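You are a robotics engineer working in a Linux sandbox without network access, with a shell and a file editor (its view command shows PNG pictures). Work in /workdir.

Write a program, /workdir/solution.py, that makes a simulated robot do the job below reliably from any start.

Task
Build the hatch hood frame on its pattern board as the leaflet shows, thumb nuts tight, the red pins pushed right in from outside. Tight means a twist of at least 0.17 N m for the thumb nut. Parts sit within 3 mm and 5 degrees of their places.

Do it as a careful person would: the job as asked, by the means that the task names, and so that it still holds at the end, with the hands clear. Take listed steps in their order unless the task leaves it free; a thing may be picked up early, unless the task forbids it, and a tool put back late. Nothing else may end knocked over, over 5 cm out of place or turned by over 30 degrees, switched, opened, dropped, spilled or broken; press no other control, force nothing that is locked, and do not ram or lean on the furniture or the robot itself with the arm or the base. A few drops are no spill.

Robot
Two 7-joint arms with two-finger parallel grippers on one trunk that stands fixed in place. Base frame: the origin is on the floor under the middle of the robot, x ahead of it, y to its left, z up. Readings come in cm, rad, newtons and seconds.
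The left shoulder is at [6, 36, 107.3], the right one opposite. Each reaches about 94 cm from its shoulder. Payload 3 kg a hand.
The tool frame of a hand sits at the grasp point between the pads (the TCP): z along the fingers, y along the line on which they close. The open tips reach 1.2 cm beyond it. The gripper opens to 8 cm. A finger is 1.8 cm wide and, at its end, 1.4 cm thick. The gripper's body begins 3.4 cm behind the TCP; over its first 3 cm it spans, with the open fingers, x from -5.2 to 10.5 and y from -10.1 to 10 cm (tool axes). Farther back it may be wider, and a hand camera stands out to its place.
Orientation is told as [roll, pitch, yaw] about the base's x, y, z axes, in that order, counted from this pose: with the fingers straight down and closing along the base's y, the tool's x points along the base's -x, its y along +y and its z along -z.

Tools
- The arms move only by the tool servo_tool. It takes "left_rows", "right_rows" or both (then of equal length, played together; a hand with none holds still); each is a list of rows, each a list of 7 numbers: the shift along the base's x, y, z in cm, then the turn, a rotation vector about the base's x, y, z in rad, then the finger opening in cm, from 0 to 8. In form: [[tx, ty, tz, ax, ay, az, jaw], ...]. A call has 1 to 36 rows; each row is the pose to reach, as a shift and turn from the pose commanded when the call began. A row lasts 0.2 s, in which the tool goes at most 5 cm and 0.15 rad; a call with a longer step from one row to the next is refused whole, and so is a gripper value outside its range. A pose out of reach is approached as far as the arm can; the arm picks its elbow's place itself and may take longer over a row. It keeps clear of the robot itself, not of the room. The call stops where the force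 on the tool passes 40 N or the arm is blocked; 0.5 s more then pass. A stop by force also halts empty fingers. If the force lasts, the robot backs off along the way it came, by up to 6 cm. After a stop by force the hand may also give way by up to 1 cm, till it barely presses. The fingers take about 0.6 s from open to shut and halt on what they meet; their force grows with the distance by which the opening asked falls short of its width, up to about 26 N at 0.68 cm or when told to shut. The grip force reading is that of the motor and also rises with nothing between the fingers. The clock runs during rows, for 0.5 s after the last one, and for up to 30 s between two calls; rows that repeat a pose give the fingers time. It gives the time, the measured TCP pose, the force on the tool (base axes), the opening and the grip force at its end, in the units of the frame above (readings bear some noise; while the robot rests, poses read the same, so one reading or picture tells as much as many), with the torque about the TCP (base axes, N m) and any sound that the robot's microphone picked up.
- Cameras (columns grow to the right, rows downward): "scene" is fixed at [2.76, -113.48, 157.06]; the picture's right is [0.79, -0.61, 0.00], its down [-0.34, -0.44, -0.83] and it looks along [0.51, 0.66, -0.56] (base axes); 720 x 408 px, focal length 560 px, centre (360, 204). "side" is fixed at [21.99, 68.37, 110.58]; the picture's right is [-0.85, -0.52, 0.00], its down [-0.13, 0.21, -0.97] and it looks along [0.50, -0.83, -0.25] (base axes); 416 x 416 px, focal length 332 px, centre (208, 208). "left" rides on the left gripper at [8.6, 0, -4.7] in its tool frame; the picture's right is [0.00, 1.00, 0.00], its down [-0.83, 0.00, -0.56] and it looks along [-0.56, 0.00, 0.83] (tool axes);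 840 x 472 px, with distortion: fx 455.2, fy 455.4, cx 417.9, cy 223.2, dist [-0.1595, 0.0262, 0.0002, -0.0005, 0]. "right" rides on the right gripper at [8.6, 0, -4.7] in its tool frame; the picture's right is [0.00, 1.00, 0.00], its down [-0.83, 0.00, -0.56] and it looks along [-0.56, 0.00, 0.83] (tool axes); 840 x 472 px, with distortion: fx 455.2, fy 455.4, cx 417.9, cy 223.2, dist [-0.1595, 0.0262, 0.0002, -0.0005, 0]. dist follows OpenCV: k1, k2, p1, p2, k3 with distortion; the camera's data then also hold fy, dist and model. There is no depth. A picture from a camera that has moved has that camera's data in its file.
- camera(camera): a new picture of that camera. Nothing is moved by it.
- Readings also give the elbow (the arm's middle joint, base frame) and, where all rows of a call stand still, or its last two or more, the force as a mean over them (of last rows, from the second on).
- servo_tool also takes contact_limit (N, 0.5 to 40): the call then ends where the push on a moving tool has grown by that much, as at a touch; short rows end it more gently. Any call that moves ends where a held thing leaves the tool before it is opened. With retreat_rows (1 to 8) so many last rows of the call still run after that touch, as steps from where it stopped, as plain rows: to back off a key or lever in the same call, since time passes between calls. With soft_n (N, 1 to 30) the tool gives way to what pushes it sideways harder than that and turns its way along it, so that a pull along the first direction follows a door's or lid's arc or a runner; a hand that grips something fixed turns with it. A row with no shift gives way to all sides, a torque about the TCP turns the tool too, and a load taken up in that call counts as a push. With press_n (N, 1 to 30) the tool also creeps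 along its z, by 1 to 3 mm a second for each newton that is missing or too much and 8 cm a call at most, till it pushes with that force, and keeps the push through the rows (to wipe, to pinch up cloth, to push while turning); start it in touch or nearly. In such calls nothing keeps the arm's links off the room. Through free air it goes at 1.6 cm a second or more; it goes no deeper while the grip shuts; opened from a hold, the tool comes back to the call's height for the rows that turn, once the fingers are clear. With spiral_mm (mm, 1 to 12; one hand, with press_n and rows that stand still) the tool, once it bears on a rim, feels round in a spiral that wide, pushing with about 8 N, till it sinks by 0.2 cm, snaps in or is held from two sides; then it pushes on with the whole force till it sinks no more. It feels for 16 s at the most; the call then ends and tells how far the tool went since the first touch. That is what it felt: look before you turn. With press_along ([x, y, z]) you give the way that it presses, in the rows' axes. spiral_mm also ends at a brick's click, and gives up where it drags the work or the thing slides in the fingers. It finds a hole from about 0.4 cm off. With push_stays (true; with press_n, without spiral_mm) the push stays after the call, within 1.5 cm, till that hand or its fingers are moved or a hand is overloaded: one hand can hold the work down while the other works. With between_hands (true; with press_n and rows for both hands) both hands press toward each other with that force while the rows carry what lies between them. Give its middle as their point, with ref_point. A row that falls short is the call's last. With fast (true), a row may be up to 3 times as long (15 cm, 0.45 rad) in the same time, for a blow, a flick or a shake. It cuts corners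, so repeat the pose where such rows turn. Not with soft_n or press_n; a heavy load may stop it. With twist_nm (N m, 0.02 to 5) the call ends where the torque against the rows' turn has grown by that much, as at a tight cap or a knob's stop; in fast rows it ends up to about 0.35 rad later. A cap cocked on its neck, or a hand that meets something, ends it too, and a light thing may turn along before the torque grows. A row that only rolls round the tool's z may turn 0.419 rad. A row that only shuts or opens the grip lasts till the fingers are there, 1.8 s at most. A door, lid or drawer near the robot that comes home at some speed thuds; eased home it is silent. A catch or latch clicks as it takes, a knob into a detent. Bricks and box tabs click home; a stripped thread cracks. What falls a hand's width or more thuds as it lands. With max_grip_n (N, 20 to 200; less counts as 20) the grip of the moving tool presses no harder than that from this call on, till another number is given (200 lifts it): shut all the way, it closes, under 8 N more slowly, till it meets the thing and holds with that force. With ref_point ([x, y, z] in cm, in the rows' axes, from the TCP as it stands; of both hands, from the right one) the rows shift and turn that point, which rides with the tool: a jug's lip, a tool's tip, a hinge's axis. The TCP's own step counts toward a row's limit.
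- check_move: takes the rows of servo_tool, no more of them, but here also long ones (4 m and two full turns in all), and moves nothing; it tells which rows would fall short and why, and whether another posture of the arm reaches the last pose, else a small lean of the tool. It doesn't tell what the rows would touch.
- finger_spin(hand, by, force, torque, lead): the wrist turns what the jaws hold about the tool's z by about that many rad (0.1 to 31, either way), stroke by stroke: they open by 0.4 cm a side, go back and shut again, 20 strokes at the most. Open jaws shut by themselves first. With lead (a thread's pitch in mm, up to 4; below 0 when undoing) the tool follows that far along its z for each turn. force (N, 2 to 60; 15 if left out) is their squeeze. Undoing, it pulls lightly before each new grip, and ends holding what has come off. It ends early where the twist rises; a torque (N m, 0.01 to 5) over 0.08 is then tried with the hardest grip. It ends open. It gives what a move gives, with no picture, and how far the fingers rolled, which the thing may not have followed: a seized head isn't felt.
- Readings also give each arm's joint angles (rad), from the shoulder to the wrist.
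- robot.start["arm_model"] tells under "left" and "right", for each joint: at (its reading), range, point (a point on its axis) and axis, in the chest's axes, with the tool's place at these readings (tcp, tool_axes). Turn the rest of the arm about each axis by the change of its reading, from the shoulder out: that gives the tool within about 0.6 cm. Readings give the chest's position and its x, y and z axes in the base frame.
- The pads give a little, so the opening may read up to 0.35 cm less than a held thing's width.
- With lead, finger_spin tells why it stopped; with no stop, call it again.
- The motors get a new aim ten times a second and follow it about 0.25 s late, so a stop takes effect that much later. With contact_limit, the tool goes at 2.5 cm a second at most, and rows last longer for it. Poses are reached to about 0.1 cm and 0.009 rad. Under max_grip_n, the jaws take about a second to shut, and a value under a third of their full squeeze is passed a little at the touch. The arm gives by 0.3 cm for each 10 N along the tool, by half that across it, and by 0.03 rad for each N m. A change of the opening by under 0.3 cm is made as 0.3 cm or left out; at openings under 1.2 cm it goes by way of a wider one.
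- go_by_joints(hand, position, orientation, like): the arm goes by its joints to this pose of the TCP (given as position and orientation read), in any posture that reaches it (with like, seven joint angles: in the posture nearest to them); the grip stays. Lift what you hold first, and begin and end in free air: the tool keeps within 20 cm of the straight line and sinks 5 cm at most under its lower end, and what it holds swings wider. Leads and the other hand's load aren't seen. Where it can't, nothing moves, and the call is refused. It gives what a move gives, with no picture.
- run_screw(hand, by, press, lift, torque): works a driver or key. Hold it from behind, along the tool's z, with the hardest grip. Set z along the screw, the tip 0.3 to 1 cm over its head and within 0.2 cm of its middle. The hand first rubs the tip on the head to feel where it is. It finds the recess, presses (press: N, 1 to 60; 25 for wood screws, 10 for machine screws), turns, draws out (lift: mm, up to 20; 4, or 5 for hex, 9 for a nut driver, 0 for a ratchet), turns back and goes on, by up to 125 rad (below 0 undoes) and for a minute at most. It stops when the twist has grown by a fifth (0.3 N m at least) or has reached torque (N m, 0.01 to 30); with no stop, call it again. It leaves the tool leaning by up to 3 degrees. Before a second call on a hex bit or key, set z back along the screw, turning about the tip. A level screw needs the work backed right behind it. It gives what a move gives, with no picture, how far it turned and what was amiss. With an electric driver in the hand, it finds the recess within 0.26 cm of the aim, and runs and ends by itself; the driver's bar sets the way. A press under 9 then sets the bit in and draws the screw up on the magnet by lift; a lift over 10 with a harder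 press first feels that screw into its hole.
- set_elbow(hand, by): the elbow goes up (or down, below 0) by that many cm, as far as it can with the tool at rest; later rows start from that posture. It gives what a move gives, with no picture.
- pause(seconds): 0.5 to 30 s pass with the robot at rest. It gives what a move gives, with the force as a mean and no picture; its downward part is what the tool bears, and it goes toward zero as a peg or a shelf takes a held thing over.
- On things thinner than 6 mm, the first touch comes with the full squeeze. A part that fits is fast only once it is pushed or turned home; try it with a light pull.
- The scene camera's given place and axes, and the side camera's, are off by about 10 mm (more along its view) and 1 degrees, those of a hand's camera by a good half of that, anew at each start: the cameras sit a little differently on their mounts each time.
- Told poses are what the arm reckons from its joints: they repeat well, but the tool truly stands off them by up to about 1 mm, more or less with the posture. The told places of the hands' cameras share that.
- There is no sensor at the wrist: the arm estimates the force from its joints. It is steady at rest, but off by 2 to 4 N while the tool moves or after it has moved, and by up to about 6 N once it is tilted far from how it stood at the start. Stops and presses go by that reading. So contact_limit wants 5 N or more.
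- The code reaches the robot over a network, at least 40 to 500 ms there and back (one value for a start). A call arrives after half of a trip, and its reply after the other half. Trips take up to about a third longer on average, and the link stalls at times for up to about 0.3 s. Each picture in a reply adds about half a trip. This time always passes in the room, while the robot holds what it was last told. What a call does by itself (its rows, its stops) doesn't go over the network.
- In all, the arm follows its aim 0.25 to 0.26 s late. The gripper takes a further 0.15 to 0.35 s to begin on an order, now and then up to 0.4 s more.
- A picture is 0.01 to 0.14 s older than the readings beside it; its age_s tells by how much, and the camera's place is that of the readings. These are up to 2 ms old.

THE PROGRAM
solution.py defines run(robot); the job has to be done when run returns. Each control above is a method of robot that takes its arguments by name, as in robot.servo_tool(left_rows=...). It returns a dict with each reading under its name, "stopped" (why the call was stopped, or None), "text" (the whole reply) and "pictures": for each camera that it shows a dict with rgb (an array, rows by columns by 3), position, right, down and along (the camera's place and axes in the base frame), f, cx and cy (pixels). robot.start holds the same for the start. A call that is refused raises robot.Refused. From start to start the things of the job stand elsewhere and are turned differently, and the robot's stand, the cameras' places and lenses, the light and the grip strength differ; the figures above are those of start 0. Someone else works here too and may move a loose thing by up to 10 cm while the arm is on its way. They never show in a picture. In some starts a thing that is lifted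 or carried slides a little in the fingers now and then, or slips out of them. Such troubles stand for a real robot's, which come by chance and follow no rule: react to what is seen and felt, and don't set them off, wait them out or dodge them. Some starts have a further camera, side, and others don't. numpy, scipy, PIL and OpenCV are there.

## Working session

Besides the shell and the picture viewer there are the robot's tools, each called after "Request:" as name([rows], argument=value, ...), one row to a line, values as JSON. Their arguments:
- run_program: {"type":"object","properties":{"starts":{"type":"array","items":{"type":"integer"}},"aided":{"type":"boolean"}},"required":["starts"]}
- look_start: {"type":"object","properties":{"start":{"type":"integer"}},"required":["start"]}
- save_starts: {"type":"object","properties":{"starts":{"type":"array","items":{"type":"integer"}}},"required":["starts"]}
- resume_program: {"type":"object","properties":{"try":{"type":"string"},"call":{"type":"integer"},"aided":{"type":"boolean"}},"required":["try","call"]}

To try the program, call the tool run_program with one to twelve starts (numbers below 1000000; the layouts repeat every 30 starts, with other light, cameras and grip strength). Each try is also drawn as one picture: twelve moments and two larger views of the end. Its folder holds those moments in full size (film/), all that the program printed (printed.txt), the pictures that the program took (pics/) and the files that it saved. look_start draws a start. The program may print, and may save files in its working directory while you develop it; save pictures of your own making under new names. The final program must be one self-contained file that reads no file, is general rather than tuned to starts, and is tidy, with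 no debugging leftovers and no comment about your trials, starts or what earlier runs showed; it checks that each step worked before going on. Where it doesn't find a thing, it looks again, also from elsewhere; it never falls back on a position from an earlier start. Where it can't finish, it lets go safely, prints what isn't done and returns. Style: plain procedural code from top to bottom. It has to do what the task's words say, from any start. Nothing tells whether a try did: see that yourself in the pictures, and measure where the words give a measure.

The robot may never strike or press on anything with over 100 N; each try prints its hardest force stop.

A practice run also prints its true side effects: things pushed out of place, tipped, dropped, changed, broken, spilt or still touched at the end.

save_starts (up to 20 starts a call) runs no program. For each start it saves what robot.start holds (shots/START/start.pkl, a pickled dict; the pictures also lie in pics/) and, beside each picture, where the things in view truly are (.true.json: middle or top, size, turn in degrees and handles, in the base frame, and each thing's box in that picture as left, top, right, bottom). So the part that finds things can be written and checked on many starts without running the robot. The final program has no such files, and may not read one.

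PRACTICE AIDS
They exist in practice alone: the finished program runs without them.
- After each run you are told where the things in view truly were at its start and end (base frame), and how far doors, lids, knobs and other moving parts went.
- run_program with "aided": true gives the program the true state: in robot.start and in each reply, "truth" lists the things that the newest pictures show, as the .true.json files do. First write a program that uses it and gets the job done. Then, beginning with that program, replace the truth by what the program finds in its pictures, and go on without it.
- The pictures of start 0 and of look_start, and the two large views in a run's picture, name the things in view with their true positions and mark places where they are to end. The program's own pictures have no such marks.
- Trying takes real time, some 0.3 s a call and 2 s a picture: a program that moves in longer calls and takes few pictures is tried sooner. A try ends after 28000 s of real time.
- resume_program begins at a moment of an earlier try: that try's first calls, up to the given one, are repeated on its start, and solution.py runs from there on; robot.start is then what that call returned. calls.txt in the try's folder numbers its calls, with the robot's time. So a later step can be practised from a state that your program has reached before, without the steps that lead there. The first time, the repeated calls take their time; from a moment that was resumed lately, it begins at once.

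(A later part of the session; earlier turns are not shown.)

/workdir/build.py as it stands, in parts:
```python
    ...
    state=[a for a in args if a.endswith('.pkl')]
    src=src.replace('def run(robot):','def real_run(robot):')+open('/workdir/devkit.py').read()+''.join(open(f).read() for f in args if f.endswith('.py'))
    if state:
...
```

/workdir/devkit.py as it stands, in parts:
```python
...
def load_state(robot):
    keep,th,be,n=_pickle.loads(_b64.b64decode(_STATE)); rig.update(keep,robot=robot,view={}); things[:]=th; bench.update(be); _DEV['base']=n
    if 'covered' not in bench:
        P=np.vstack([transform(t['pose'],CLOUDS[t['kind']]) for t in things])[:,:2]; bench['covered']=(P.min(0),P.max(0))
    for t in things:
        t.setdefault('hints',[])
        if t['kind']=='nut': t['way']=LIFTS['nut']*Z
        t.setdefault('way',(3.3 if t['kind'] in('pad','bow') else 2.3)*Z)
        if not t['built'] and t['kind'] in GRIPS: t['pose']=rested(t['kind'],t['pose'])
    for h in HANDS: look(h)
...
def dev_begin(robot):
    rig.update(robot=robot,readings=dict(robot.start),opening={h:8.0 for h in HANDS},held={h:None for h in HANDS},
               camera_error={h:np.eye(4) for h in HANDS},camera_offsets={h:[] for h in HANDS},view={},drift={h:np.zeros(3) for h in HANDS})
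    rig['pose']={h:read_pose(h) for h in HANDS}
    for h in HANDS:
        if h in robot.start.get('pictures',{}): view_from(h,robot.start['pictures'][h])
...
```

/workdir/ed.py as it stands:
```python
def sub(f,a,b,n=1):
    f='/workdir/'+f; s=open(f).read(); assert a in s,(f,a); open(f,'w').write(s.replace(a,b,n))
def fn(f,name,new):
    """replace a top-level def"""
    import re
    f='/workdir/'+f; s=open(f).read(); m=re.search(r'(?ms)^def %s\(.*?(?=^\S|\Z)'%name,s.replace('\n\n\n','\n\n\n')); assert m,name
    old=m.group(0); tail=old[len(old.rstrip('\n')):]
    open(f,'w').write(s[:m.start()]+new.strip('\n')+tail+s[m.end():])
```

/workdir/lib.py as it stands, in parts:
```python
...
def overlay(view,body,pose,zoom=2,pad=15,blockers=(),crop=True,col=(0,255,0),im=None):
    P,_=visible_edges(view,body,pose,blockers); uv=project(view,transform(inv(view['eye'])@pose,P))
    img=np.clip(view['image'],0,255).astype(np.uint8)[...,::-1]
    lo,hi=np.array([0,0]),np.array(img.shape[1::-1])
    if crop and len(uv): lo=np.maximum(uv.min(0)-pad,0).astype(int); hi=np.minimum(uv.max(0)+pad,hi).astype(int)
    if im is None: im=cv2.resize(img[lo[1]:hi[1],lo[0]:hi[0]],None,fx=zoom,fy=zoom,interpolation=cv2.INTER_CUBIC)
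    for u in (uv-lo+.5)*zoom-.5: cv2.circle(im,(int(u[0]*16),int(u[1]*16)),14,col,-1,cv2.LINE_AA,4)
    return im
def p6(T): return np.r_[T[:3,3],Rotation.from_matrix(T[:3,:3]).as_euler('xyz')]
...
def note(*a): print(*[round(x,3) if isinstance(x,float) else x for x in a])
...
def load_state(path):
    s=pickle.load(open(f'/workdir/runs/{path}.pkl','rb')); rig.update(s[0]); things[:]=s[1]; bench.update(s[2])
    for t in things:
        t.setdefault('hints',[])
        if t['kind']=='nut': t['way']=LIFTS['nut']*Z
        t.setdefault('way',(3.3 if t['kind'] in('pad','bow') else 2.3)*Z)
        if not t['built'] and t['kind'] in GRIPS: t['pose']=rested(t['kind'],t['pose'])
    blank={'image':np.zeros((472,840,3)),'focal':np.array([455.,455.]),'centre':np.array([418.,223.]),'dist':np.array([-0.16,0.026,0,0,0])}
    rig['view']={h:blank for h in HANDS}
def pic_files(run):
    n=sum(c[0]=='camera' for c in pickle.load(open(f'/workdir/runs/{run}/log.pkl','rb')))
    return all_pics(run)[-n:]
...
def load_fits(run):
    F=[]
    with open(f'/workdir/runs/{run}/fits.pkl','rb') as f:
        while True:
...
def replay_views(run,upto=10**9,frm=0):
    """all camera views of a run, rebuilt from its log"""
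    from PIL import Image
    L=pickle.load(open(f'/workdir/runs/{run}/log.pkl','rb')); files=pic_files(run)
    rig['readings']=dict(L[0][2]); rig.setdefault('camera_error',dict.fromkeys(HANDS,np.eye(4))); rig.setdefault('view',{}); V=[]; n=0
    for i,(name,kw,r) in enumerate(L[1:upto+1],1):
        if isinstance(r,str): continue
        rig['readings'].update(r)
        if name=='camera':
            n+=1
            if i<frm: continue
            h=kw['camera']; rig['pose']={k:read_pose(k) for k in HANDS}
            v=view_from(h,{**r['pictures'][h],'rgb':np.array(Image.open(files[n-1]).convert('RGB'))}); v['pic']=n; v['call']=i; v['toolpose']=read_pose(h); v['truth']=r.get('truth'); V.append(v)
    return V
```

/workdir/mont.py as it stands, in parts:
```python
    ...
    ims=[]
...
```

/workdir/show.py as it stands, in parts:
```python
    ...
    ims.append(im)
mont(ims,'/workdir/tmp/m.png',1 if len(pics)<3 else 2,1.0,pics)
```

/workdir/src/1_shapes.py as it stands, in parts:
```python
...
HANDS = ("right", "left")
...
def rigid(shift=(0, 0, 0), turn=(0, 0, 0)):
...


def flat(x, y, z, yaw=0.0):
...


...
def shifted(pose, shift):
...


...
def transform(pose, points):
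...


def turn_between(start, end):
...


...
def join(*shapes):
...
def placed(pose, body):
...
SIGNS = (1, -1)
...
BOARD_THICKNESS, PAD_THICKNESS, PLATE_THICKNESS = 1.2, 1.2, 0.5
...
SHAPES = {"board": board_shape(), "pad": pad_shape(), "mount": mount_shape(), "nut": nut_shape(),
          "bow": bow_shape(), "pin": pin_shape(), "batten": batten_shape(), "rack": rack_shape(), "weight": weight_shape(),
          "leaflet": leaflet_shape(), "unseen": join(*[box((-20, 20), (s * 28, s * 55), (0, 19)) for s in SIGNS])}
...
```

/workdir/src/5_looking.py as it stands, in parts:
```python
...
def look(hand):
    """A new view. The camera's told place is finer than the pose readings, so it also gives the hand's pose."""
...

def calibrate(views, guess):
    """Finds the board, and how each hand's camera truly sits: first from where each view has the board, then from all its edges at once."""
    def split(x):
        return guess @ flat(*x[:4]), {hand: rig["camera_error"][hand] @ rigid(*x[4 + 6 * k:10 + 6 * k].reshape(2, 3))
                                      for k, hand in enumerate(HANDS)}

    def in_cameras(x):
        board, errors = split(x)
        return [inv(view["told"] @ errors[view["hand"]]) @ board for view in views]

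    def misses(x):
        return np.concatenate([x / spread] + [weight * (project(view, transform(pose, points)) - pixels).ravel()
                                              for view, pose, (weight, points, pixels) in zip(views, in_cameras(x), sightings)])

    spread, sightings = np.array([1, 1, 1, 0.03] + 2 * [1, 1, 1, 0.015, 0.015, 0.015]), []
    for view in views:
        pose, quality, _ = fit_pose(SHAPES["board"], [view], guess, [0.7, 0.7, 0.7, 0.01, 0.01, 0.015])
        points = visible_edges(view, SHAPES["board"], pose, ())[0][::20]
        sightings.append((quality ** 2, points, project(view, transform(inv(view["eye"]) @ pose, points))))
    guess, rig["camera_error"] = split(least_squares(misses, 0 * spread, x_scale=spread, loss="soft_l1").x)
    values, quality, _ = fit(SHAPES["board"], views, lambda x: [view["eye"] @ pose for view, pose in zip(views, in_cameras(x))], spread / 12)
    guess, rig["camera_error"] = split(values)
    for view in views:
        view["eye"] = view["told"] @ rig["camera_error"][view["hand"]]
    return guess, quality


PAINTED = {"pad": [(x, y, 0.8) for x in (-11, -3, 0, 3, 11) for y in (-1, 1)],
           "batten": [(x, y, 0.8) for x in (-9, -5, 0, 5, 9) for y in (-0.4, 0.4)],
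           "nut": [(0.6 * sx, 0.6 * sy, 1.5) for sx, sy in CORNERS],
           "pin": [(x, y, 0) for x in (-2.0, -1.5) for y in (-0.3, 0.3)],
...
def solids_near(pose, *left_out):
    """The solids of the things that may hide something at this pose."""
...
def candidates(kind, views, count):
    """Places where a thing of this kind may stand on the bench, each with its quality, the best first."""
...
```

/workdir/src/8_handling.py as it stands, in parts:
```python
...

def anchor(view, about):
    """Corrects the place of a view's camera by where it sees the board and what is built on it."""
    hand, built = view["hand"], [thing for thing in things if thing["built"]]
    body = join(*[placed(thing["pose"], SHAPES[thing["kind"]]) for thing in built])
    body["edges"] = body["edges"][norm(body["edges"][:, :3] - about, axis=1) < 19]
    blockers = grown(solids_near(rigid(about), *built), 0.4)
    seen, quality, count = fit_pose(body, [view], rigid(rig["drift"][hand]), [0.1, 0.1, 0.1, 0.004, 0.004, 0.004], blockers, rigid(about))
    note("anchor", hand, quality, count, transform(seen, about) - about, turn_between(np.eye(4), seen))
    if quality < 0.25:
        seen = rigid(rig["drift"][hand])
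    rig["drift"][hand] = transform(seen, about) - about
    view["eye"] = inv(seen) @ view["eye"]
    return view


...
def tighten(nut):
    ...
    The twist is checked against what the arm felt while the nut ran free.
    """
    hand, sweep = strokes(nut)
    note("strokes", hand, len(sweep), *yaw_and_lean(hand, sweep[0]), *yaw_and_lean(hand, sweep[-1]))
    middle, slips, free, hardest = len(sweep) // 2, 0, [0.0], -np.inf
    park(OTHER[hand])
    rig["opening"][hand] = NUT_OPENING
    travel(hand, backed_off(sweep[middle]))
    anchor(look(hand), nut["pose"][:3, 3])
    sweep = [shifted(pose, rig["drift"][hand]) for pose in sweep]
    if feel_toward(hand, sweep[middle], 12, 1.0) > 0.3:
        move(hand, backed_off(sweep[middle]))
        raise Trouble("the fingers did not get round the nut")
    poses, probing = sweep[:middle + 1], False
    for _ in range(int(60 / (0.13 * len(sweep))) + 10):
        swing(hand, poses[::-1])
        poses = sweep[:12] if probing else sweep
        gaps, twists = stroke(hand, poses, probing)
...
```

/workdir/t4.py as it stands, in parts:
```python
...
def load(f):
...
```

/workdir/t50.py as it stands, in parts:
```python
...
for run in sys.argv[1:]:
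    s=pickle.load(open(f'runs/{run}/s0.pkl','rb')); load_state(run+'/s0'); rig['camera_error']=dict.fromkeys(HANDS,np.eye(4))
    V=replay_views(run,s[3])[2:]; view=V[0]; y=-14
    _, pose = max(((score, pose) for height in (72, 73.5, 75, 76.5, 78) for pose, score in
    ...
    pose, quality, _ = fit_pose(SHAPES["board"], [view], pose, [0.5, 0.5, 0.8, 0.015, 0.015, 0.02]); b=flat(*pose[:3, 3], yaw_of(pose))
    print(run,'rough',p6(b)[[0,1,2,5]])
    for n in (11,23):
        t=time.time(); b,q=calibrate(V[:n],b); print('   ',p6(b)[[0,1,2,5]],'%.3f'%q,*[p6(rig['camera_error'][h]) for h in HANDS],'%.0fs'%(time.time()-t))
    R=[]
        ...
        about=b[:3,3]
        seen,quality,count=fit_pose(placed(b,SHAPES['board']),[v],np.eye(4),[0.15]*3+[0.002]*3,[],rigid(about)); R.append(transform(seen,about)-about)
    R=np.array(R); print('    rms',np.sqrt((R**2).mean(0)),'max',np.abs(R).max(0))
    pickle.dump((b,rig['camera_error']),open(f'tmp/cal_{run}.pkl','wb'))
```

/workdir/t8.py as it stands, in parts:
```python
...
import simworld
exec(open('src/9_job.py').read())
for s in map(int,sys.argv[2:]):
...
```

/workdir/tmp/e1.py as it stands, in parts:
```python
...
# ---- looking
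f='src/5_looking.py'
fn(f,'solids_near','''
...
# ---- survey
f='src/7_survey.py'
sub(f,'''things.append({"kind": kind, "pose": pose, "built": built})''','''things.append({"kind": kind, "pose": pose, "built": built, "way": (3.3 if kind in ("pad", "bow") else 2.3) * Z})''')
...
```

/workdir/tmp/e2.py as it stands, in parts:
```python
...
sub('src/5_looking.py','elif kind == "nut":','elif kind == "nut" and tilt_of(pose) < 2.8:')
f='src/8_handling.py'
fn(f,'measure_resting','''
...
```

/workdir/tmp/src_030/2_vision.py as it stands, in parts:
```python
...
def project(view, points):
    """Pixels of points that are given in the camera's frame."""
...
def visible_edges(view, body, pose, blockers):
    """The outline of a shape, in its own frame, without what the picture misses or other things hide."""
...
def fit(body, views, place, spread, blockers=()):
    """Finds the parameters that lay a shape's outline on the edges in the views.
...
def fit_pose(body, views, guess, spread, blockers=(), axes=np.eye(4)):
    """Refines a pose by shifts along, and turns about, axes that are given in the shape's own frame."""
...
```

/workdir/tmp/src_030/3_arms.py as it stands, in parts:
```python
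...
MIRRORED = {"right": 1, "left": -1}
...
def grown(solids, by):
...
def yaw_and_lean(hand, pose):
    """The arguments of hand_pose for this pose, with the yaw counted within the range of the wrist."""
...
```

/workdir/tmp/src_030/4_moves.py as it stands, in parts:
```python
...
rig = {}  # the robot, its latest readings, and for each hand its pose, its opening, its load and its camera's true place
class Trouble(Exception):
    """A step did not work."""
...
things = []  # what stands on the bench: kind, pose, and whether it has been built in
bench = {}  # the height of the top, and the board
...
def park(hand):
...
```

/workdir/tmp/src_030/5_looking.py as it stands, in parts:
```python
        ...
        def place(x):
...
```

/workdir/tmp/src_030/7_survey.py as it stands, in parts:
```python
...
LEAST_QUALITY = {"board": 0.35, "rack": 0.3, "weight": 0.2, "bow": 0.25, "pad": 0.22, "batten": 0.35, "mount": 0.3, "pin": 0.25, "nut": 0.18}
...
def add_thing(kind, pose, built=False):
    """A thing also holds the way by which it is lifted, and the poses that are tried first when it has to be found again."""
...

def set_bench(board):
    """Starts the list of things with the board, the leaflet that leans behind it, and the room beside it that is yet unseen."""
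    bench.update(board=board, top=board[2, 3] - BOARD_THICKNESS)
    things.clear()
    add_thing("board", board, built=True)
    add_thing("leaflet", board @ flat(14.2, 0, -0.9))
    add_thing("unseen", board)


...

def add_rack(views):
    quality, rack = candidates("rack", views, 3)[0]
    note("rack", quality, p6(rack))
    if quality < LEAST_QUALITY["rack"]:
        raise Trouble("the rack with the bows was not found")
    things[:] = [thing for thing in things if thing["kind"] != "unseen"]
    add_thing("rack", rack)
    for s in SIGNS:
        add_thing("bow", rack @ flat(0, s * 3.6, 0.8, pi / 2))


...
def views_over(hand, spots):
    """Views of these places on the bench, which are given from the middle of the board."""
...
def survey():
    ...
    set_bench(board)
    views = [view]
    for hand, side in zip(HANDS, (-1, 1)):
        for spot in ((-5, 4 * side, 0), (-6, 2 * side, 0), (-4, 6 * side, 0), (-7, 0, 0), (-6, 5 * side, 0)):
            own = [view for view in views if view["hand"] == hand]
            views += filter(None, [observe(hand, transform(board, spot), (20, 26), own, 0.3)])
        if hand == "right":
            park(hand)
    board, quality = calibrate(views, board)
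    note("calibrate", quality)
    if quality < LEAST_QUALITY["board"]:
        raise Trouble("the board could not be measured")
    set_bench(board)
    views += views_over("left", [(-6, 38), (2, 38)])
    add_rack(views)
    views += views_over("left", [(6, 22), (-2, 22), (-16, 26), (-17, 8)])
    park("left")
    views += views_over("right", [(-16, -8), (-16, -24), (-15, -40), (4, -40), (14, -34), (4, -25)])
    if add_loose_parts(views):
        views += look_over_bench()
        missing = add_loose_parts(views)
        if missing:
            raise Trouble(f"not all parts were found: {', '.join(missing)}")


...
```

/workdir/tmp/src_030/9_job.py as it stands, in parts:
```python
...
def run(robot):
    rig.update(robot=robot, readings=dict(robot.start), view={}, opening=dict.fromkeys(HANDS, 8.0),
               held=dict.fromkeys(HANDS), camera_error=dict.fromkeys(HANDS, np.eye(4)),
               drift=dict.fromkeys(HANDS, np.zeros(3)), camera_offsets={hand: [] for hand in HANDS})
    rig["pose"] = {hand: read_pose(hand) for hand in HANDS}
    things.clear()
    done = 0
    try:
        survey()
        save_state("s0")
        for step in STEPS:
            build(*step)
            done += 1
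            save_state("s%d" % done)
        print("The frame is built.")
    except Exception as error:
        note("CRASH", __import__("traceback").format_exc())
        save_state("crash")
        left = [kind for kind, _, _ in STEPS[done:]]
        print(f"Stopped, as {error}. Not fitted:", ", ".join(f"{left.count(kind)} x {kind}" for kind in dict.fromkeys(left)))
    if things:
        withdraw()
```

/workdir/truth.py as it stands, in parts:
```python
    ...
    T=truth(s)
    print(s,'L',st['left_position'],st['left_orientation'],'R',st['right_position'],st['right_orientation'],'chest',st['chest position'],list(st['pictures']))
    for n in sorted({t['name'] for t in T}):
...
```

```bash
cd /workdir && export OMP_NUM_THREADS=1 OPENBLAS_NUM_THREADS=1 && cat > t51.py <<'E'
from lib import *
run='030_start37'
s=pickle.load(open(f'runs/{run}/s0.pkl','rb')); load_state(run+'/s0'); b,rig['camera_error']=pickle.load(open(f'tmp/cal_{run}.pkl','rb'))
V=replay_views(run,s[3])[2:]
ims=[]
for v in V:
    if v['hand']!='right': continue
    about=b[:3,3]
    seen,quality,count=fit_pose(placed(b,SHAPES['board']),[v],np.eye(4),[0.4]*3+[0.01]*3,[],rigid(about))
    print(v['pic'],v['hand'],v['toolpose'][:3,3],'yaw %.2f'%yaw_and_lean(v['hand'],v['toolpose'])[0],transform(seen,about)-about,turn_between(np.eye(4),seen),'%.2f'%quality,count,v['focal'],v['centre'],v['dist'])
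    if v['pic'] in (4,5,6,7): ims.append(overlay(v,SHAPES['board'],b,zoom=1,crop=False))
cv2.imwrite('tmp/m.png',np.vstack([np.hstack(ims[:2]),np.hstack(ims[2:])]))
L=pickle.load(open(f'runs/{run}/log.pkl','rb'))
for i in range(6,18):
    r=L[i][2]
    if L[i][0]=='camera': print(i,r['pictures']['right']['age_s'] if 'right' in r['pictures'] else '')
    else: print(i,r['time_s'],r['right_position'],r['right_orientation'],r['right_joint angles'])
E
python t51.py
```

```text
3 right [ 70.72 -14.   104.18] yaw 0.00 [-0.013  0.006 -0.095] [0.002 0.    0.   ] 0.77 700 [455.2 455.4] [417.9 223.2] [-0.16   0.026  0.    -0.001  0.   ]
4 right [ 75.41 -14.08  85.82] yaw 3.14 [ 0.018 -0.052  0.018] [ 0.005 -0.    -0.002] 0.78 543 [455.2 455.4] [417.9 223.2] [-0.16   0.026  0.    -0.001  0.   ]
5 right [ 61.52 -15.12  84.17] yaw 0.40 [0.039 0.011 0.007] [ 0.005 -0.005  0.002] 0.66 700 [455.2 455.4] [417.9 223.2] [-0.16   0.026  0.    -0.001  0.   ]
6 right [ 71.95 -18.53  86.87] yaw 1.96 [ 0.02   0.014 -0.003] [ 0.004  0.001 -0.   ] 0.82 700 [455.2 455.4] [417.9 223.2] [-0.16   0.026  0.    -0.001  0.   ]
7 right [66.89 -7.62 86.84] yaw -1.18 [-0.005  0.006 -0.094] [ 0.001  0.003 -0.001] 0.83 615 [455.2 455.4] [417.9 223.2] [-0.16   0.026  0.    -0.001  0.   ]
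8 right [ 67.09 -16.99  86.79] yaw 0.78 [ 0.022  0.03  -0.073] [ 0.002  0.    -0.002] 0.78 700 [455.2 455.4] [417.9 223.2] [-0.16   0.026  0.    -0.001  0.   ]
20 right [ 58.46 -19.31  91.11] yaw 0.40 [0.007 0.012 0.016] [ 0.002 -0.005 -0.   ] 0.78 442 [455.2 455.4] [417.9 223.2] [-0.16   0.026  0.    -0.001  0.   ]
21 right [ 58.27 -34.78  91.05] yaw 0.00 [-0.014 -0.005  0.072] [ 0.005 -0.003  0.002] 0.80 314 [455.2 455.4] [417.9 223.2] [-0.16   0.026  0.    -0.001  0.   ]
22 right [ 59.13 -50.78  91.1 ] yaw 0.00 [ 0.115  0.092 -0.094] [ 0.    -0.001  0.   ] 0.73 140 [455.2 455.4] [417.9 223.2] [-0.16   0.026  0.    -0.001  0.   ]
23 right [ 74.12 -50.83  90.22] yaw -0.00 [ 0.053  0.013 -0.019] [ 0.    -0.001  0.003] 0.81 109 [455.2 455.4] [417.9 223.2] [-0.16   0.026  0.    -0.001  0.   ]
24 right [ 84.17 -44.95  90.21] yaw -0.00 [ 0.068  0.055 -0.012] [ 0.004 -0.001  0.   ] 0.79 84 [455.2 455.4] [417.9 223.2] [-0.16   0.026  0.    -0.001  0.   ]
25 right [ 78.25 -35.86  91.08] yaw 0.00 [-0.008  0.037  0.022] [ 0.004 -0.     0.   ] 0.74 402 [455.2 455.4] [417.9 223.2] [-0.16   0.026  0.    -0.001  0.   ]
6 10.1 [70.72, -14.0, 104.18] [-0.004, 0.298, 0.0] [0.148, 0.7, 0.246, 1.096, -0.056, 1.644, 0.365]
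7 0.042
8 18.2 [75.41, -14.08, 85.82] [0.0, -0.251, 3.14] [-0.056, 1.105, 0.637, 1.005, -0.483, 1.419, -2.658]
9 0.034
10 25.7 [61.52, -15.12, 84.17] [0.003, -0.501, 0.396] [0.293, 0.466, 0.045, 2.349, -0.087, -0.175, 0.021]
11 0.033
12 30.9 [71.95, -18.53, 86.87] [-0.002, -0.002, 1.962] [-0.143, 0.709, 0.473, 1.66, -0.396, 0.867, -1.473]
13 0.04
14 37.7 [66.89, -7.62, 86.84] [0.0, 0.003, -1.182] [0.508, 0.62, -0.08, 1.721, 0.07, 0.805, 1.574]
15 0.037
16 42.4 [67.09, -16.99, 86.79] [0.002, -0.002, 0.784] [0.044, 0.553, 0.278, 1.864, -0.209, 0.75, -0.351]
17 0.032
```

View /workdir/tmp/m.png

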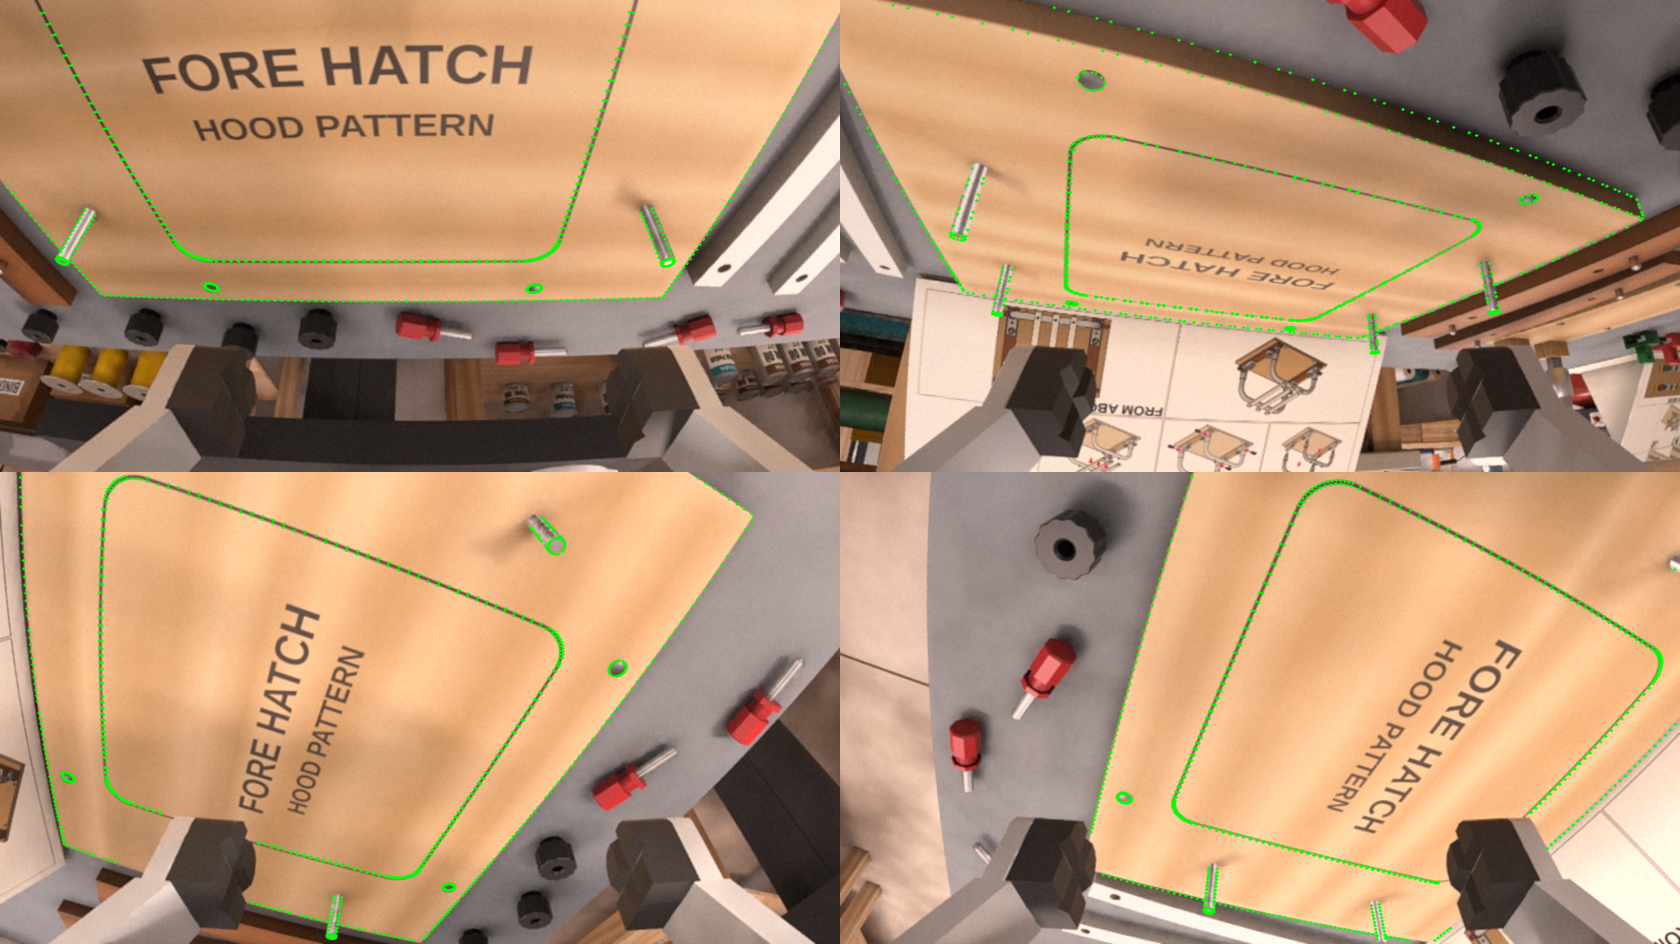

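```bash
cd /workdir && export OMP_NUM_THREADS=1 OPENBLAS_NUM_THREADS=1 && python - <<'E'
from ed import *
fn('src/5_looking.py','calibrate','''
def calibrate(views, guess):
    """Finds the board, how each hand's camera truly sits, and how far each arm is off in reckoning its place.

    They are found first from where each view has the board, and then from all its edges at once.
    """
    def split(x):
        errors = {hand: rig["camera_error"][hand] @ rigid(*x[7 + 6 * k:13 + 6 * k].reshape(2, 3)) for k, hand in enumerate(HANDS)}
        return guess @ flat(*x[:4]), errors, {hand: rig["bias"][hand] + MIRRORED[hand] * x[4:7] for hand in HANDS}

    def in_cameras(x):
        board, errors, biases = split(x)
        return [inv(view["told"] @ errors[view["hand"]]) @ shifted(board, biases[view["hand"]]) for view in views]

    def misses(x):
        return np.concatenate([x / spread] + [weight * (project(view, transform(pose, points)) - pixels).ravel()
                                              for view, pose, (weight, points, pixels) in zip(views, in_cameras(x), sightings)])

    spread, sightings = np.array([1, 1, 1, 0.03] + [0.1] * 3 + 2 * [1, 1, 1, 0.015, 0.015, 0.015]), []
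    for view in views:
        pose, quality, _ = fit_pose(SHAPES["board"], [view], guess, [0.7, 0.7, 0.7, 0.01, 0.01, 0.015])
        points = visible_edges(view, SHAPES["board"], pose, ())[0][::20]
        sightings.append((quality ** 2, points, project(view, transform(inv(view["eye"]) @ pose, points))))
    guess, rig["camera_error"], rig["bias"] = split(least_squares(misses, 0 * spread, x_scale=spread, loss="soft_l1").x)
    values, quality, _ = fit(SHAPES["board"], views, lambda x: [view["eye"] @ pose for view, pose in zip(views, in_cameras(x))], spread / 12)
    guess, rig["camera_error"], rig["bias"] = split(values)
    for view in views:
        view["eye"] = view["told"] @ rig["camera_error"][view["hand"]]
    return guess, quality
''')
sub('t50.py',"np.eye(4))\n","np.eye(4)); rig['bias']=dict.fromkeys(HANDS,np.zeros(3))\n")
sub('t50.py',"'%.0fs'%(time.time()-t))","rig['bias']['right'])")
sub('t50.py',"[v],np.eye(4),","[v],rigid(rig['bias'][v['hand']]),")
sub('t50.py',"R.append(transform(seen,about)-about)","R.append(transform(seen,about)-about-rig['bias'][v['hand']])")
sub('t50.py',"(b,rig['camera_error'])","(b,rig['camera_error'],rig['bias'])")
sub('t50.py',"    print(run,'rough',p6(b)[[0,1,2,5]])","    print(run)")
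E
python t50.py $(cd runs; ls -d 030_*) | awk 'NR%4!=2'
```

```text
030_start27
    [ 75.827 -11.073  75.207  -0.   ] 0.706 [-0.336 -0.208 -0.931 -0.009 -0.001  0.005] [ 0.118 -0.515 -0.464 -0.004 -0.001  0.005] [ 0.004 -0.11   0.038]
    rms [0.039 0.055 0.063] max [0.09  0.126 0.16 ]
030_start28
    [ 75.78  -11.058  75.204   0.   ] 0.728 [-0.335 -0.283 -0.473 -0.01   0.002  0.006] [-0.123 -0.158  0.496  0.006  0.001  0.001] [ 0.001  0.01  -0.135]
    rms [0.026 0.045 0.055] max [0.086 0.126 0.173]
030_start29
    [ 75.782 -11.026  75.109  -0.   ] 0.740 [ 0.211  0.127 -0.154  0.005  0.007 -0.003] [ 0.361 -0.433 -0.375 -0.004  0.002  0.007] [ 0.001 -0.001  0.038]
    rms [0.025 0.053 0.045] max [0.077 0.128 0.112]
030_start30
    [ 75.827 -15.967  75.216  -0.   ] 0.724 [-0.615 -0.086 -1.236 -0.014  0.007 -0.004] [-0.393  0.374  0.746 -0.006 -0.    -0.002] [-0.064 -0.064 -0.082]
    rms [0.025 0.046 0.049] max [0.065 0.108 0.124]
030_start31
    [ 75.781 -11.037  75.191   0.   ] 0.745 [ 0.376 -0.095  0.567  0.014 -0.005  0.001] [ 0.33  -0.163  0.116  0.004 -0.004  0.005] [ 0.001 -0.038 -0.037]
    rms [0.021 0.042 0.037] max [0.064 0.096 0.12 ]
030_start32
    [ 75.836 -11.035  75.202  -0.001] 0.762 [-0.232  0.204  0.383 -0.01   0.004 -0.005] [-0.073 -0.139  2.026  0.003  0.001 -0.002] [ 0.055  0.035 -0.054]
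    rms [0.023 0.031 0.04 ] max [0.067 0.093 0.114]
030_start33
    [ 75.782 -15.999  75.203   0.   ] 0.722 [-0.037  0.012 -0.913 -0.005  0.002 -0.004] [-0.182  0.005 -0.924  0.002  0.008  0.002] [-0.045  0.019  0.024]
    rms [0.026 0.032 0.041] max [0.057 0.099 0.099]
030_start34
    [ 75.745 -10.983  75.174  -0.   ] 0.758 [-0.575 -0.679 -0.462 -0.011 -0.003  0.004] [ 0.05  -0.047 -0.478 -0.007 -0.004  0.002] [-0.004  0.054 -0.04 ]
    rms [0.021 0.045 0.038] max [0.059 0.13  0.109]
030_start35
    [ 75.792 -11.015  75.237  -0.001] 0.718 [-0.044 -0.088 -1.103  0.001 -0.004 -0.012] [ 0.649 -0.185  0.565  0.009 -0.008  0.   ] [-0.026 -0.053 -0.02 ]
    rms [0.031 0.03  0.045] max [0.066 0.072 0.122]
030_start36
    [ 75.748 -11.001  75.178  -0.   ] 0.740 [-0.076 -0.064 -0.797 -0.003 -0.    -0.006] [ 0.373 -0.471 -0.351 -0.011 -0.008 -0.007] [-0.058  0.02  -0.019]
    rms [0.028 0.04  0.054] max [0.079 0.112 0.14 ]
030_start37
    [ 75.77  -10.898  75.195   0.   ] 0.731 [-0.091  0.557  0.129 -0.006 -0.017  0.001] [ 0.087 -0.112  0.704 -0.001 -0.     0.002] [-0.024  0.152 -0.019]
    rms [0.021 0.039 0.046] max [0.05  0.12  0.105]
030_start38
    [ 75.882 -15.97   75.188  -0.   ] 0.710 [-0.157  0.051  0.068 -0.006 -0.005 -0.009] [ 0.286  0.028  0.319 -0.002  0.006  0.004] [0.071 0.009 0.037]
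    rms [0.037 0.042 0.054] max [0.11  0.114 0.135]
```

```bash
cd /workdir && export OMP_NUM_THREADS=1 OPENBLAS_NUM_THREADS=1 && cat > t49.py <<'E'
from lib import *
import sys,time
from PIL import Image
for run in sys.argv[1:]:
    load_state(run+'/s0'); b0=bench['board']
    b,err,bias=pickle.load(open(f'tmp/cal_{run}.pkl','rb')); files=pic_files(run)
    R=[]
    for f in [f for f in load_fits(run) if f['kind']=='assembly'][::3]:
        v=f['views'][0]; v['image']=np.array(Image.open(files[v['pic']-1]).convert('RGB')); v['eye']=v['told']@err[v['hand']]
        M=b@inv(b0); body=placed(M,{'edges':f['body']['edges'].astype(float),'solids':f['body']['solids']}); about=f['pivot'][:3,3]
        seen,quality,count=fit_pose(body,[v],rigid(bias[v['hand']]),[0.1]*3+[0.004]*3,f['blockers'],rigid(about))
        R.append(np.r_[transform(seen,about)-about-bias[v['hand']],quality,transform(f['result'][0],about)-about,f['result'][1],count,v['pic']])
    R=np.array(R); print(run,len(R),'new rms',np.sqrt((R[:,:3]**2).mean(0)),'max',np.abs(R[:,:3]).max(0),'q %.3f'%R[:,3].mean(),'| old q %.3f'%R[:,7].mean())
    for r in R:
        if r[3]<r[7]-0.05 or np.abs(r[:3]).max()>0.25: print('    ',r)
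E
python t49.py $(cd runs; ls -d 030_*)
```

```text
030_start27 42 new rms [0.041 0.053 0.047] max [0.082 0.094 0.102] q 0.638 | old q 0.598
     [  0.034  -0.006  -0.025   0.733   0.029  -0.066  -0.019   0.843 132.     36.   ]
030_start28 34 new rms [0.051 0.066 0.03 ] max [0.109 0.139 0.074] q 0.633 | old q 0.635
030_start29 42 new rms [0.044 0.061 0.029] max [0.092 0.106 0.112] q 0.666 | old q 0.668
030_start30 37 new rms [0.057 0.05  0.034] max [0.169 0.137 0.086] q 0.590 | old q 0.588
030_start31 36 new rms [0.043 0.033 0.031] max [0.11  0.091 0.12 ] q 0.660 | old q 0.661
030_start32 2 new rms [0.03  0.029 0.013] max [0.042 0.041 0.014] q 0.882 | old q 0.820
030_start33 9 new rms [0.039 0.028 0.026] max [0.081 0.045 0.044] q 0.775 | old q 0.783
     [-0.009 -0.044 -0.001  0.818 -0.08  -0.013  0.028  0.883 46.    54.   ]
030_start34 38 new rms [0.041 0.035 0.035] max [0.08  0.108 0.104] q 0.660 | old q 0.659
030_start35 34 new rms [0.05  0.053 0.035] max [0.107 0.147 0.116] q 0.657 | old q 0.659
030_start36 23 new rms [0.025 0.048 0.034] max [0.053 0.077 0.081] q 0.791 | old q 0.606
030_start37 41 new rms [0.042 0.051 0.056] max [0.097 0.123 0.158] q 0.642 | old q 0.594
030_start38 11 new rms [0.023 0.04  0.041] max [0.062 0.076 0.072] q 0.723 | old q 0.713
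```

```bash
cd /workdir && export OMP_NUM_THREADS=1 OPENBLAS_NUM_THREADS=1 && python - <<'E'
from ed import *
fn('src/8_handling.py','anchor','''
def anchor(view, about):
    """Corrects the place of a view's camera by where it sees the board and what is built on it, and notes by how much."""
    expected, built = rigid(rig["bias"][view["hand"]]), [thing for thing in things if thing["built"]]
    body = join(*[placed(thing["pose"], SHAPES[thing["kind"]]) for thing in built])
    body["edges"] = body["edges"][norm(body["edges"][:, :3] - about, axis=1) < 19]
    blockers = grown(solids_near(rigid(about), *built), 0.4)
    seen, quality, count = fit_pose(body, [view], expected, [0.1, 0.1, 0.1, 0.004, 0.004, 0.004], blockers, rigid(about))
    note("anchor", view["hand"], quality, count, transform(seen, about) - about, turn_between(np.eye(4), seen))
    seen = seen if quality > 0.25 else expected
    view.update(eye=inv(seen) @ view["eye"], drift=transform(seen, about) - about)
    return view
''')
sub('src/8_handling.py','''    anchor(look(hand), nut["pose"][:3, 3])
    sweep = [shifted(pose, rig["drift"][hand]) for pose in sweep]''','''    drift = anchor(look(hand), nut["pose"][:3, 3])["drift"]
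    sweep = [shifted(pose, drift) for pose in sweep]''')
sub('src/9_job.py','drift=dict.fromkeys','bias=dict.fromkeys')
sub('devkit.py',"drift={h:","bias={h:")
sub('devkit.py',"    if 'covered' not in bench:","    rig.setdefault('bias',dict.fromkeys(HANDS,np.zeros(3)))\n    if 'covered' not in bench:")
sub('lib.py',"    for t in things:\n        t.setdefault('hints',[])","    rig.setdefault('bias',dict.fromkeys(HANDS,np.zeros(3)))\n    for t in things:\n        t.setdefault('hints',[])")
sub('src/7_survey.py','''    board, quality = calibrate(views, board)
    note("calibrate", quality)
    if quality < LEAST_QUALITY["board"]:
        raise Trouble("the board could not be measured")
    set_bench(board)
    views += views_over("left", [(-6, 38), (2, 38)])
    add_rack(views)
    views += views_over("left", [(6, 22), (-2, 22), (-16, 26), (-17, 8)])
    park("left")
    views += views_over("right", [(-16, -8), (-16, -24), (-15, -40), (4, -40), (14, -34), (4, -25)])
''','''    views += views_over("left", [(-6, 38), (2, 38)])
    measure_bench(views)
    views += views_over("left", [(6, 22), (-2, 22), (-16, 26), (-17, 8)])
    park("left")
    views += views_over("right", [(-16, -8), (-16, -24), (-15, -40), (4, -40), (14, -34), (4, -25)])
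    measure_bench(views)
''')
fn('src/7_survey.py','add_rack','''
def measure_bench(views):
    """Starts the list of things anew, with the board and the rack as these views have them."""
    board, quality = calibrate(views, bench["board"])
    note("calibrate", quality, p6(board), rig["bias"]["right"])
    if quality < LEAST_QUALITY["board"]:
        raise Trouble("the board could not be measured")
    set_bench(board)
    quality, rack = candidates("rack", views, 3)[0]
    note("rack", quality, p6(rack))
    if quality < LEAST_QUALITY["rack"]:
        raise Trouble("the rack with the bows was not found")
    add_thing("rack", rack)
    for s in SIGNS:
        add_thing("bow", rack @ flat(0, s * 3.6, 0.8, pi / 2))
''')
fn('src/7_survey.py','set_bench','''
def set_bench(board):
    """Starts the list of things with the board and the leaflet that leans behind it."""
    bench.update(board=board, top=board[2, 3] - BOARD_THICKNESS)
    things.clear()
    add_thing("board", board, built=True)
    add_thing("leaflet", board @ flat(14.2, 0, -0.9))
''')
sub('src/7_survey.py','''    set_bench(board)
    views = [view]
''','''    set_bench(board)
    add_thing("unseen", board)
    views = [view]
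''')
E
cat t46.py; grep -v "cand\|anchor\|!!" runs/030_start30/notes.txt | awk '/plan bow/{p=1} p' | head -60 | cut -c1-210
```

```text
from lib import *
import time
load_state('029_start22/t1857')
part=rig['held']['right']; print(p6(part['pose']),p6(tool('right')),p6(tool('left')))
hand='left'; spots=transform(part['pose'],MATING_SPOTS['bow']); earlier=[]; steep=-0.3; reaches=(16,22,28,34,40,46); left_out=[part]
target, points = spots.mean(0), obstacles(hand)
blockers = solids_near(rigid(target), *left_out) + robot_solids(OTHER[hand], tool(OTHER[hand]), rig["opening"][OTHER[hand]])
present_yaw, options = yaw_and_lean(hand, tool(hand))[0], []
for reach, yaw, tilt in itertools.product(reaches, np.arange(-8, 8) * pi / 8, (-0.5, -0.25, 0.0, 0.25, 0.45)):
    pose = viewpoint(target, reach, yaw, transform(flat(0, 0, 0, yaw), tilt * Y))
    if reachable(hand, pose, 1.0):
        eye = pose @ CAMERA
        r=room(hand,pose,8.0,points)
        covered = hidden(spots, eye[:3, 3], blockers + robot_solids(hand, pose, 8.0)[:6], 0.3)
        share = np.mean(in_picture(rig["view"][hand], transform(inv(eye), spots), 30) & ~covered)
        if r>-1.5: print(reach,round(yaw,2),tilt,'room %.2f share %.2f'%(r,share),pose[:3,3], route(hand,tool(hand),pose,8.0,points,fussy=False) is not None)
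 659   1516 p109 =====plan bow 1 0 right watched [ 0.     2.75  15.    -2.637 -0.132 -1.643] from [74.093 19.827 74.924  0.     0.     1.57 ] to [ 86.923 -15.943  77.024   0.      0.     -0.006] False
 661   1524 p110 measure bow 0.371 298 [-0.136  0.21  -0.021  0.     0.    -0.005] near 0.37 far 0.38 colour 1.00
 663   1528 p110 feel False 0.016 [-2.1 -1.5  0.1]
 664   1529 p110 shut 2.15 35.1 [-2.5 -1.4  0.2]
 667   1537 p111 measure bow 0.0 0 [ 0.  0.  0. -0.  0. -0.] near 0.00 far 0.00 colour 1.00
 668   1537 p112 measure bow 0.0 0 [ 0.  0. -0.  0.  0. -0.] near 0.00 far 0.00 colour 1.00
 668   1537 p112 TROUBLE the bow has slipped
 668   1537 p112 truth [74.0, 27.1, 83.6]/0.0 [87.1, -15.9, 90.5]/-90.0
 668   1537 p112 STATE t1536
 670   1546 p112 feel False 0.226 [-1.6 -0.7  3.8]
 682   1603 p116 found bow 0.512 [73.996 19.98  74.881  0.001  0.001 -1.573]
 682   1603 p116 neighbour bow 0.463 [74.097 27.027 74.924  0.     0.     1.57 ] [74.036 27.212 74.875  0.001 -0.     1.567]
 682   1603 p116 =====plan bow 1 0 right watched [ 0.    -2.75  15.    -2.637 -0.132  1.498] from [73.989 19.974 74.924  0.     0.    -1.573] to [ 86.923 -15.943  77.024   0.      0.      3.135] False
 685   1646 p117 measure bow 0.384 293 [ 0.285 -0.096 -0.053  0.     0.    -0.002] near 0.38 far 0.38 colour 1.00
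 687   1650 p117 feel False -0.031 [-2.1  1.3  1.2]
 688   1652 p117 shut 2.15 34.7 [-2.4  1.4  1.3]
 691   1659 p118 measure bow 0.0 0 [-0.  0.  0.  0.  0. -0.] near 0.00 far 0.00 colour 1.00
 692   1659 p119 measure bow 0.0 0 [-0.  0.  0.  0.  0.  0.] near 0.00 far 0.00 colour 1.00
 692   1659 p119 TROUBLE the bow has slipped
 692   1659 p119 truth [74.0, 27.1, 83.6]/0.0 [87.1, -15.9, 90.5]/-90.0
 692   1659 p119 STATE t1659
 694   1669 p119 feel False 0.196 [-1.6  1.3  2.7]
 705   1720 p123 found bow 0.541 [74.09  19.946 74.904 -0.004  0.     1.569]
 705   1720 p123 neighbour bow 0.483 [74.05  27.211 74.924  0.     0.     1.567] [74.054 27.202 74.889 -0.001  0.     1.567]
 705   1720 p123 =====plan bow 1 0 right watched [ 0.     2.75  15.    -2.637 -0.132 -1.643] from [74.039 19.947 74.924  0.     0.     1.569] to [ 86.923 -15.943  77.024   0.      0.     -0.006] False
 708   1762 p124 measure bow 0.389 290 [-0.3    0.102 -0.048  0.     0.    -0.003] near 0.39 far 0.39 colour 1.00
 710   1766 p124 feel False -0.023 [-2.1  0.1  0.4]
 711   1768 p124 shut 2.15 35.0 [-2.1  0.2  0.3]
 714   1775 p125 measure bow 0.0 0 [ 0.  0.  0. -0.  0. -0.] near 0.00 far 0.00 colour 1.00
 715   1775 p126 measure bow 0.0 0 [ 0.  0. -0.  0.  0.  0.] near 0.00 far 0.00 colour 1.00
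 715   1775 p126 TROUBLE the bow has slipped
 715   1775 p126 truth [74.0, 27.1, 83.6]/0.0 [87.1, -16.0, 90.5]/-90.0
 715   1775 p126 STATE t1775
 717   1785 p126 feel False 0.186 [-1.2  0.4  2.1]
 728   1836 p130 found bow 0.516 [74.134 19.906 74.915 -0.003  0.002  1.567]
 728   1836 p130 neighbour bow 0.498 [74.047 27.204 74.924  0.     0.     1.567] [74.077 27.212 74.903 -0.001  0.001  1.567]
 728   1836 p130 =====plan bow 1 0 right watched [ 0.     2.75  15.    -2.637 -0.132 -1.643] from [74.098 19.925 74.924  0.     0.     1.567] to [ 86.923 -15.943  77.024   0.      0.     -0.006] False
 731   1877 p131 measure bow 0.398 290 [-0.303  0.129 -0.042  0.     0.    -0.002] near 0.40 far 0.40 colour 1.00
 733   1881 p131 feel False -0.071 [-1.8  0.2  0.9]
 734   1883 p131 shut 2.15 35.0 [-2.   0.4  1.1]
 737   1890 p132 measure bow 0.0 0 [ 0. -0.  0. -0.  0. -0.] near 0.00 far 0.00 colour 1.00
 738   1890 p133 measure bow 0.0 0 [0. 0. 0. 0. 0. 0.] near 0.00 far 0.00 colour 1.00
 738   1890 p133 TROUBLE the bow has slipped
 738   1890 p133 truth [74.0, 27.1, 83.6]/0.0 [87.1, -15.9, 90.5]/-90.0
 738   1890 p133 STATE t1890
 740   1900 p133 feel False 0.176 [-2.3  0.4  0.6]
 751   1958 p137 found bow 0.54 [74.091 19.896 74.906  0.002 -0.001 -1.574]
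 751   1958 p137 neighbour bow 0.49 [74.061 27.218 74.924  0.     0.     1.567] [74.06  27.23  74.907 -0.001 -0.001  1.568]
 751   1958 p137 =====plan bow 1 0 right watched [ 0.    -2.75  15.    -2.637 -0.132  1.498] from [74.069 19.908 74.924  0.     0.    -1.574] to [ 86.923 -15.943  77.024   0.      0.      3.135] False
 754   2001 p138 measure bow 0.387 291 [ 0.276 -0.064 -0.036  0.     0.    -0.002] near 0.39 far 0.39 colour 1.00
 756   2005 p138 feel False -0.02 [-2.  -1.2  1.8]
 757   2007 p138 shut 2.15 34.5 [-1.4 -1.1  2. ]
 760   2014 p139 measure bow 0.0 0 [-0.  0.  0.  0.  0. -0.] near 0.00 far 0.00 colour 1.00
 761   2014 p140 measure bow 0.0 0 [-0. -0.  0. -0.  0.  0.] near 0.00 far 0.00 colour 1.00
 761   2014 p140 TROUBLE the bow has slipped
 761   2014 p140 truth [74.0, 27.1, 83.6]/0.0 [87.1, -15.9, 90.6]/-90.0
 761   2014 p140 STATE t2014
 763   2024 p140 feel False 0.156 [-2.1  1.   0.6]
 774   2080 p144 found bow 0.527 [74.133 19.92  74.919  0.003 -0.001 -1.575]
 774   2080 p144 neighbour bow 0.504 [74.044 27.216 74.924  0.     0.     1.568] [74.052 27.19  74.91  -0.001  0.001  1.567]
```

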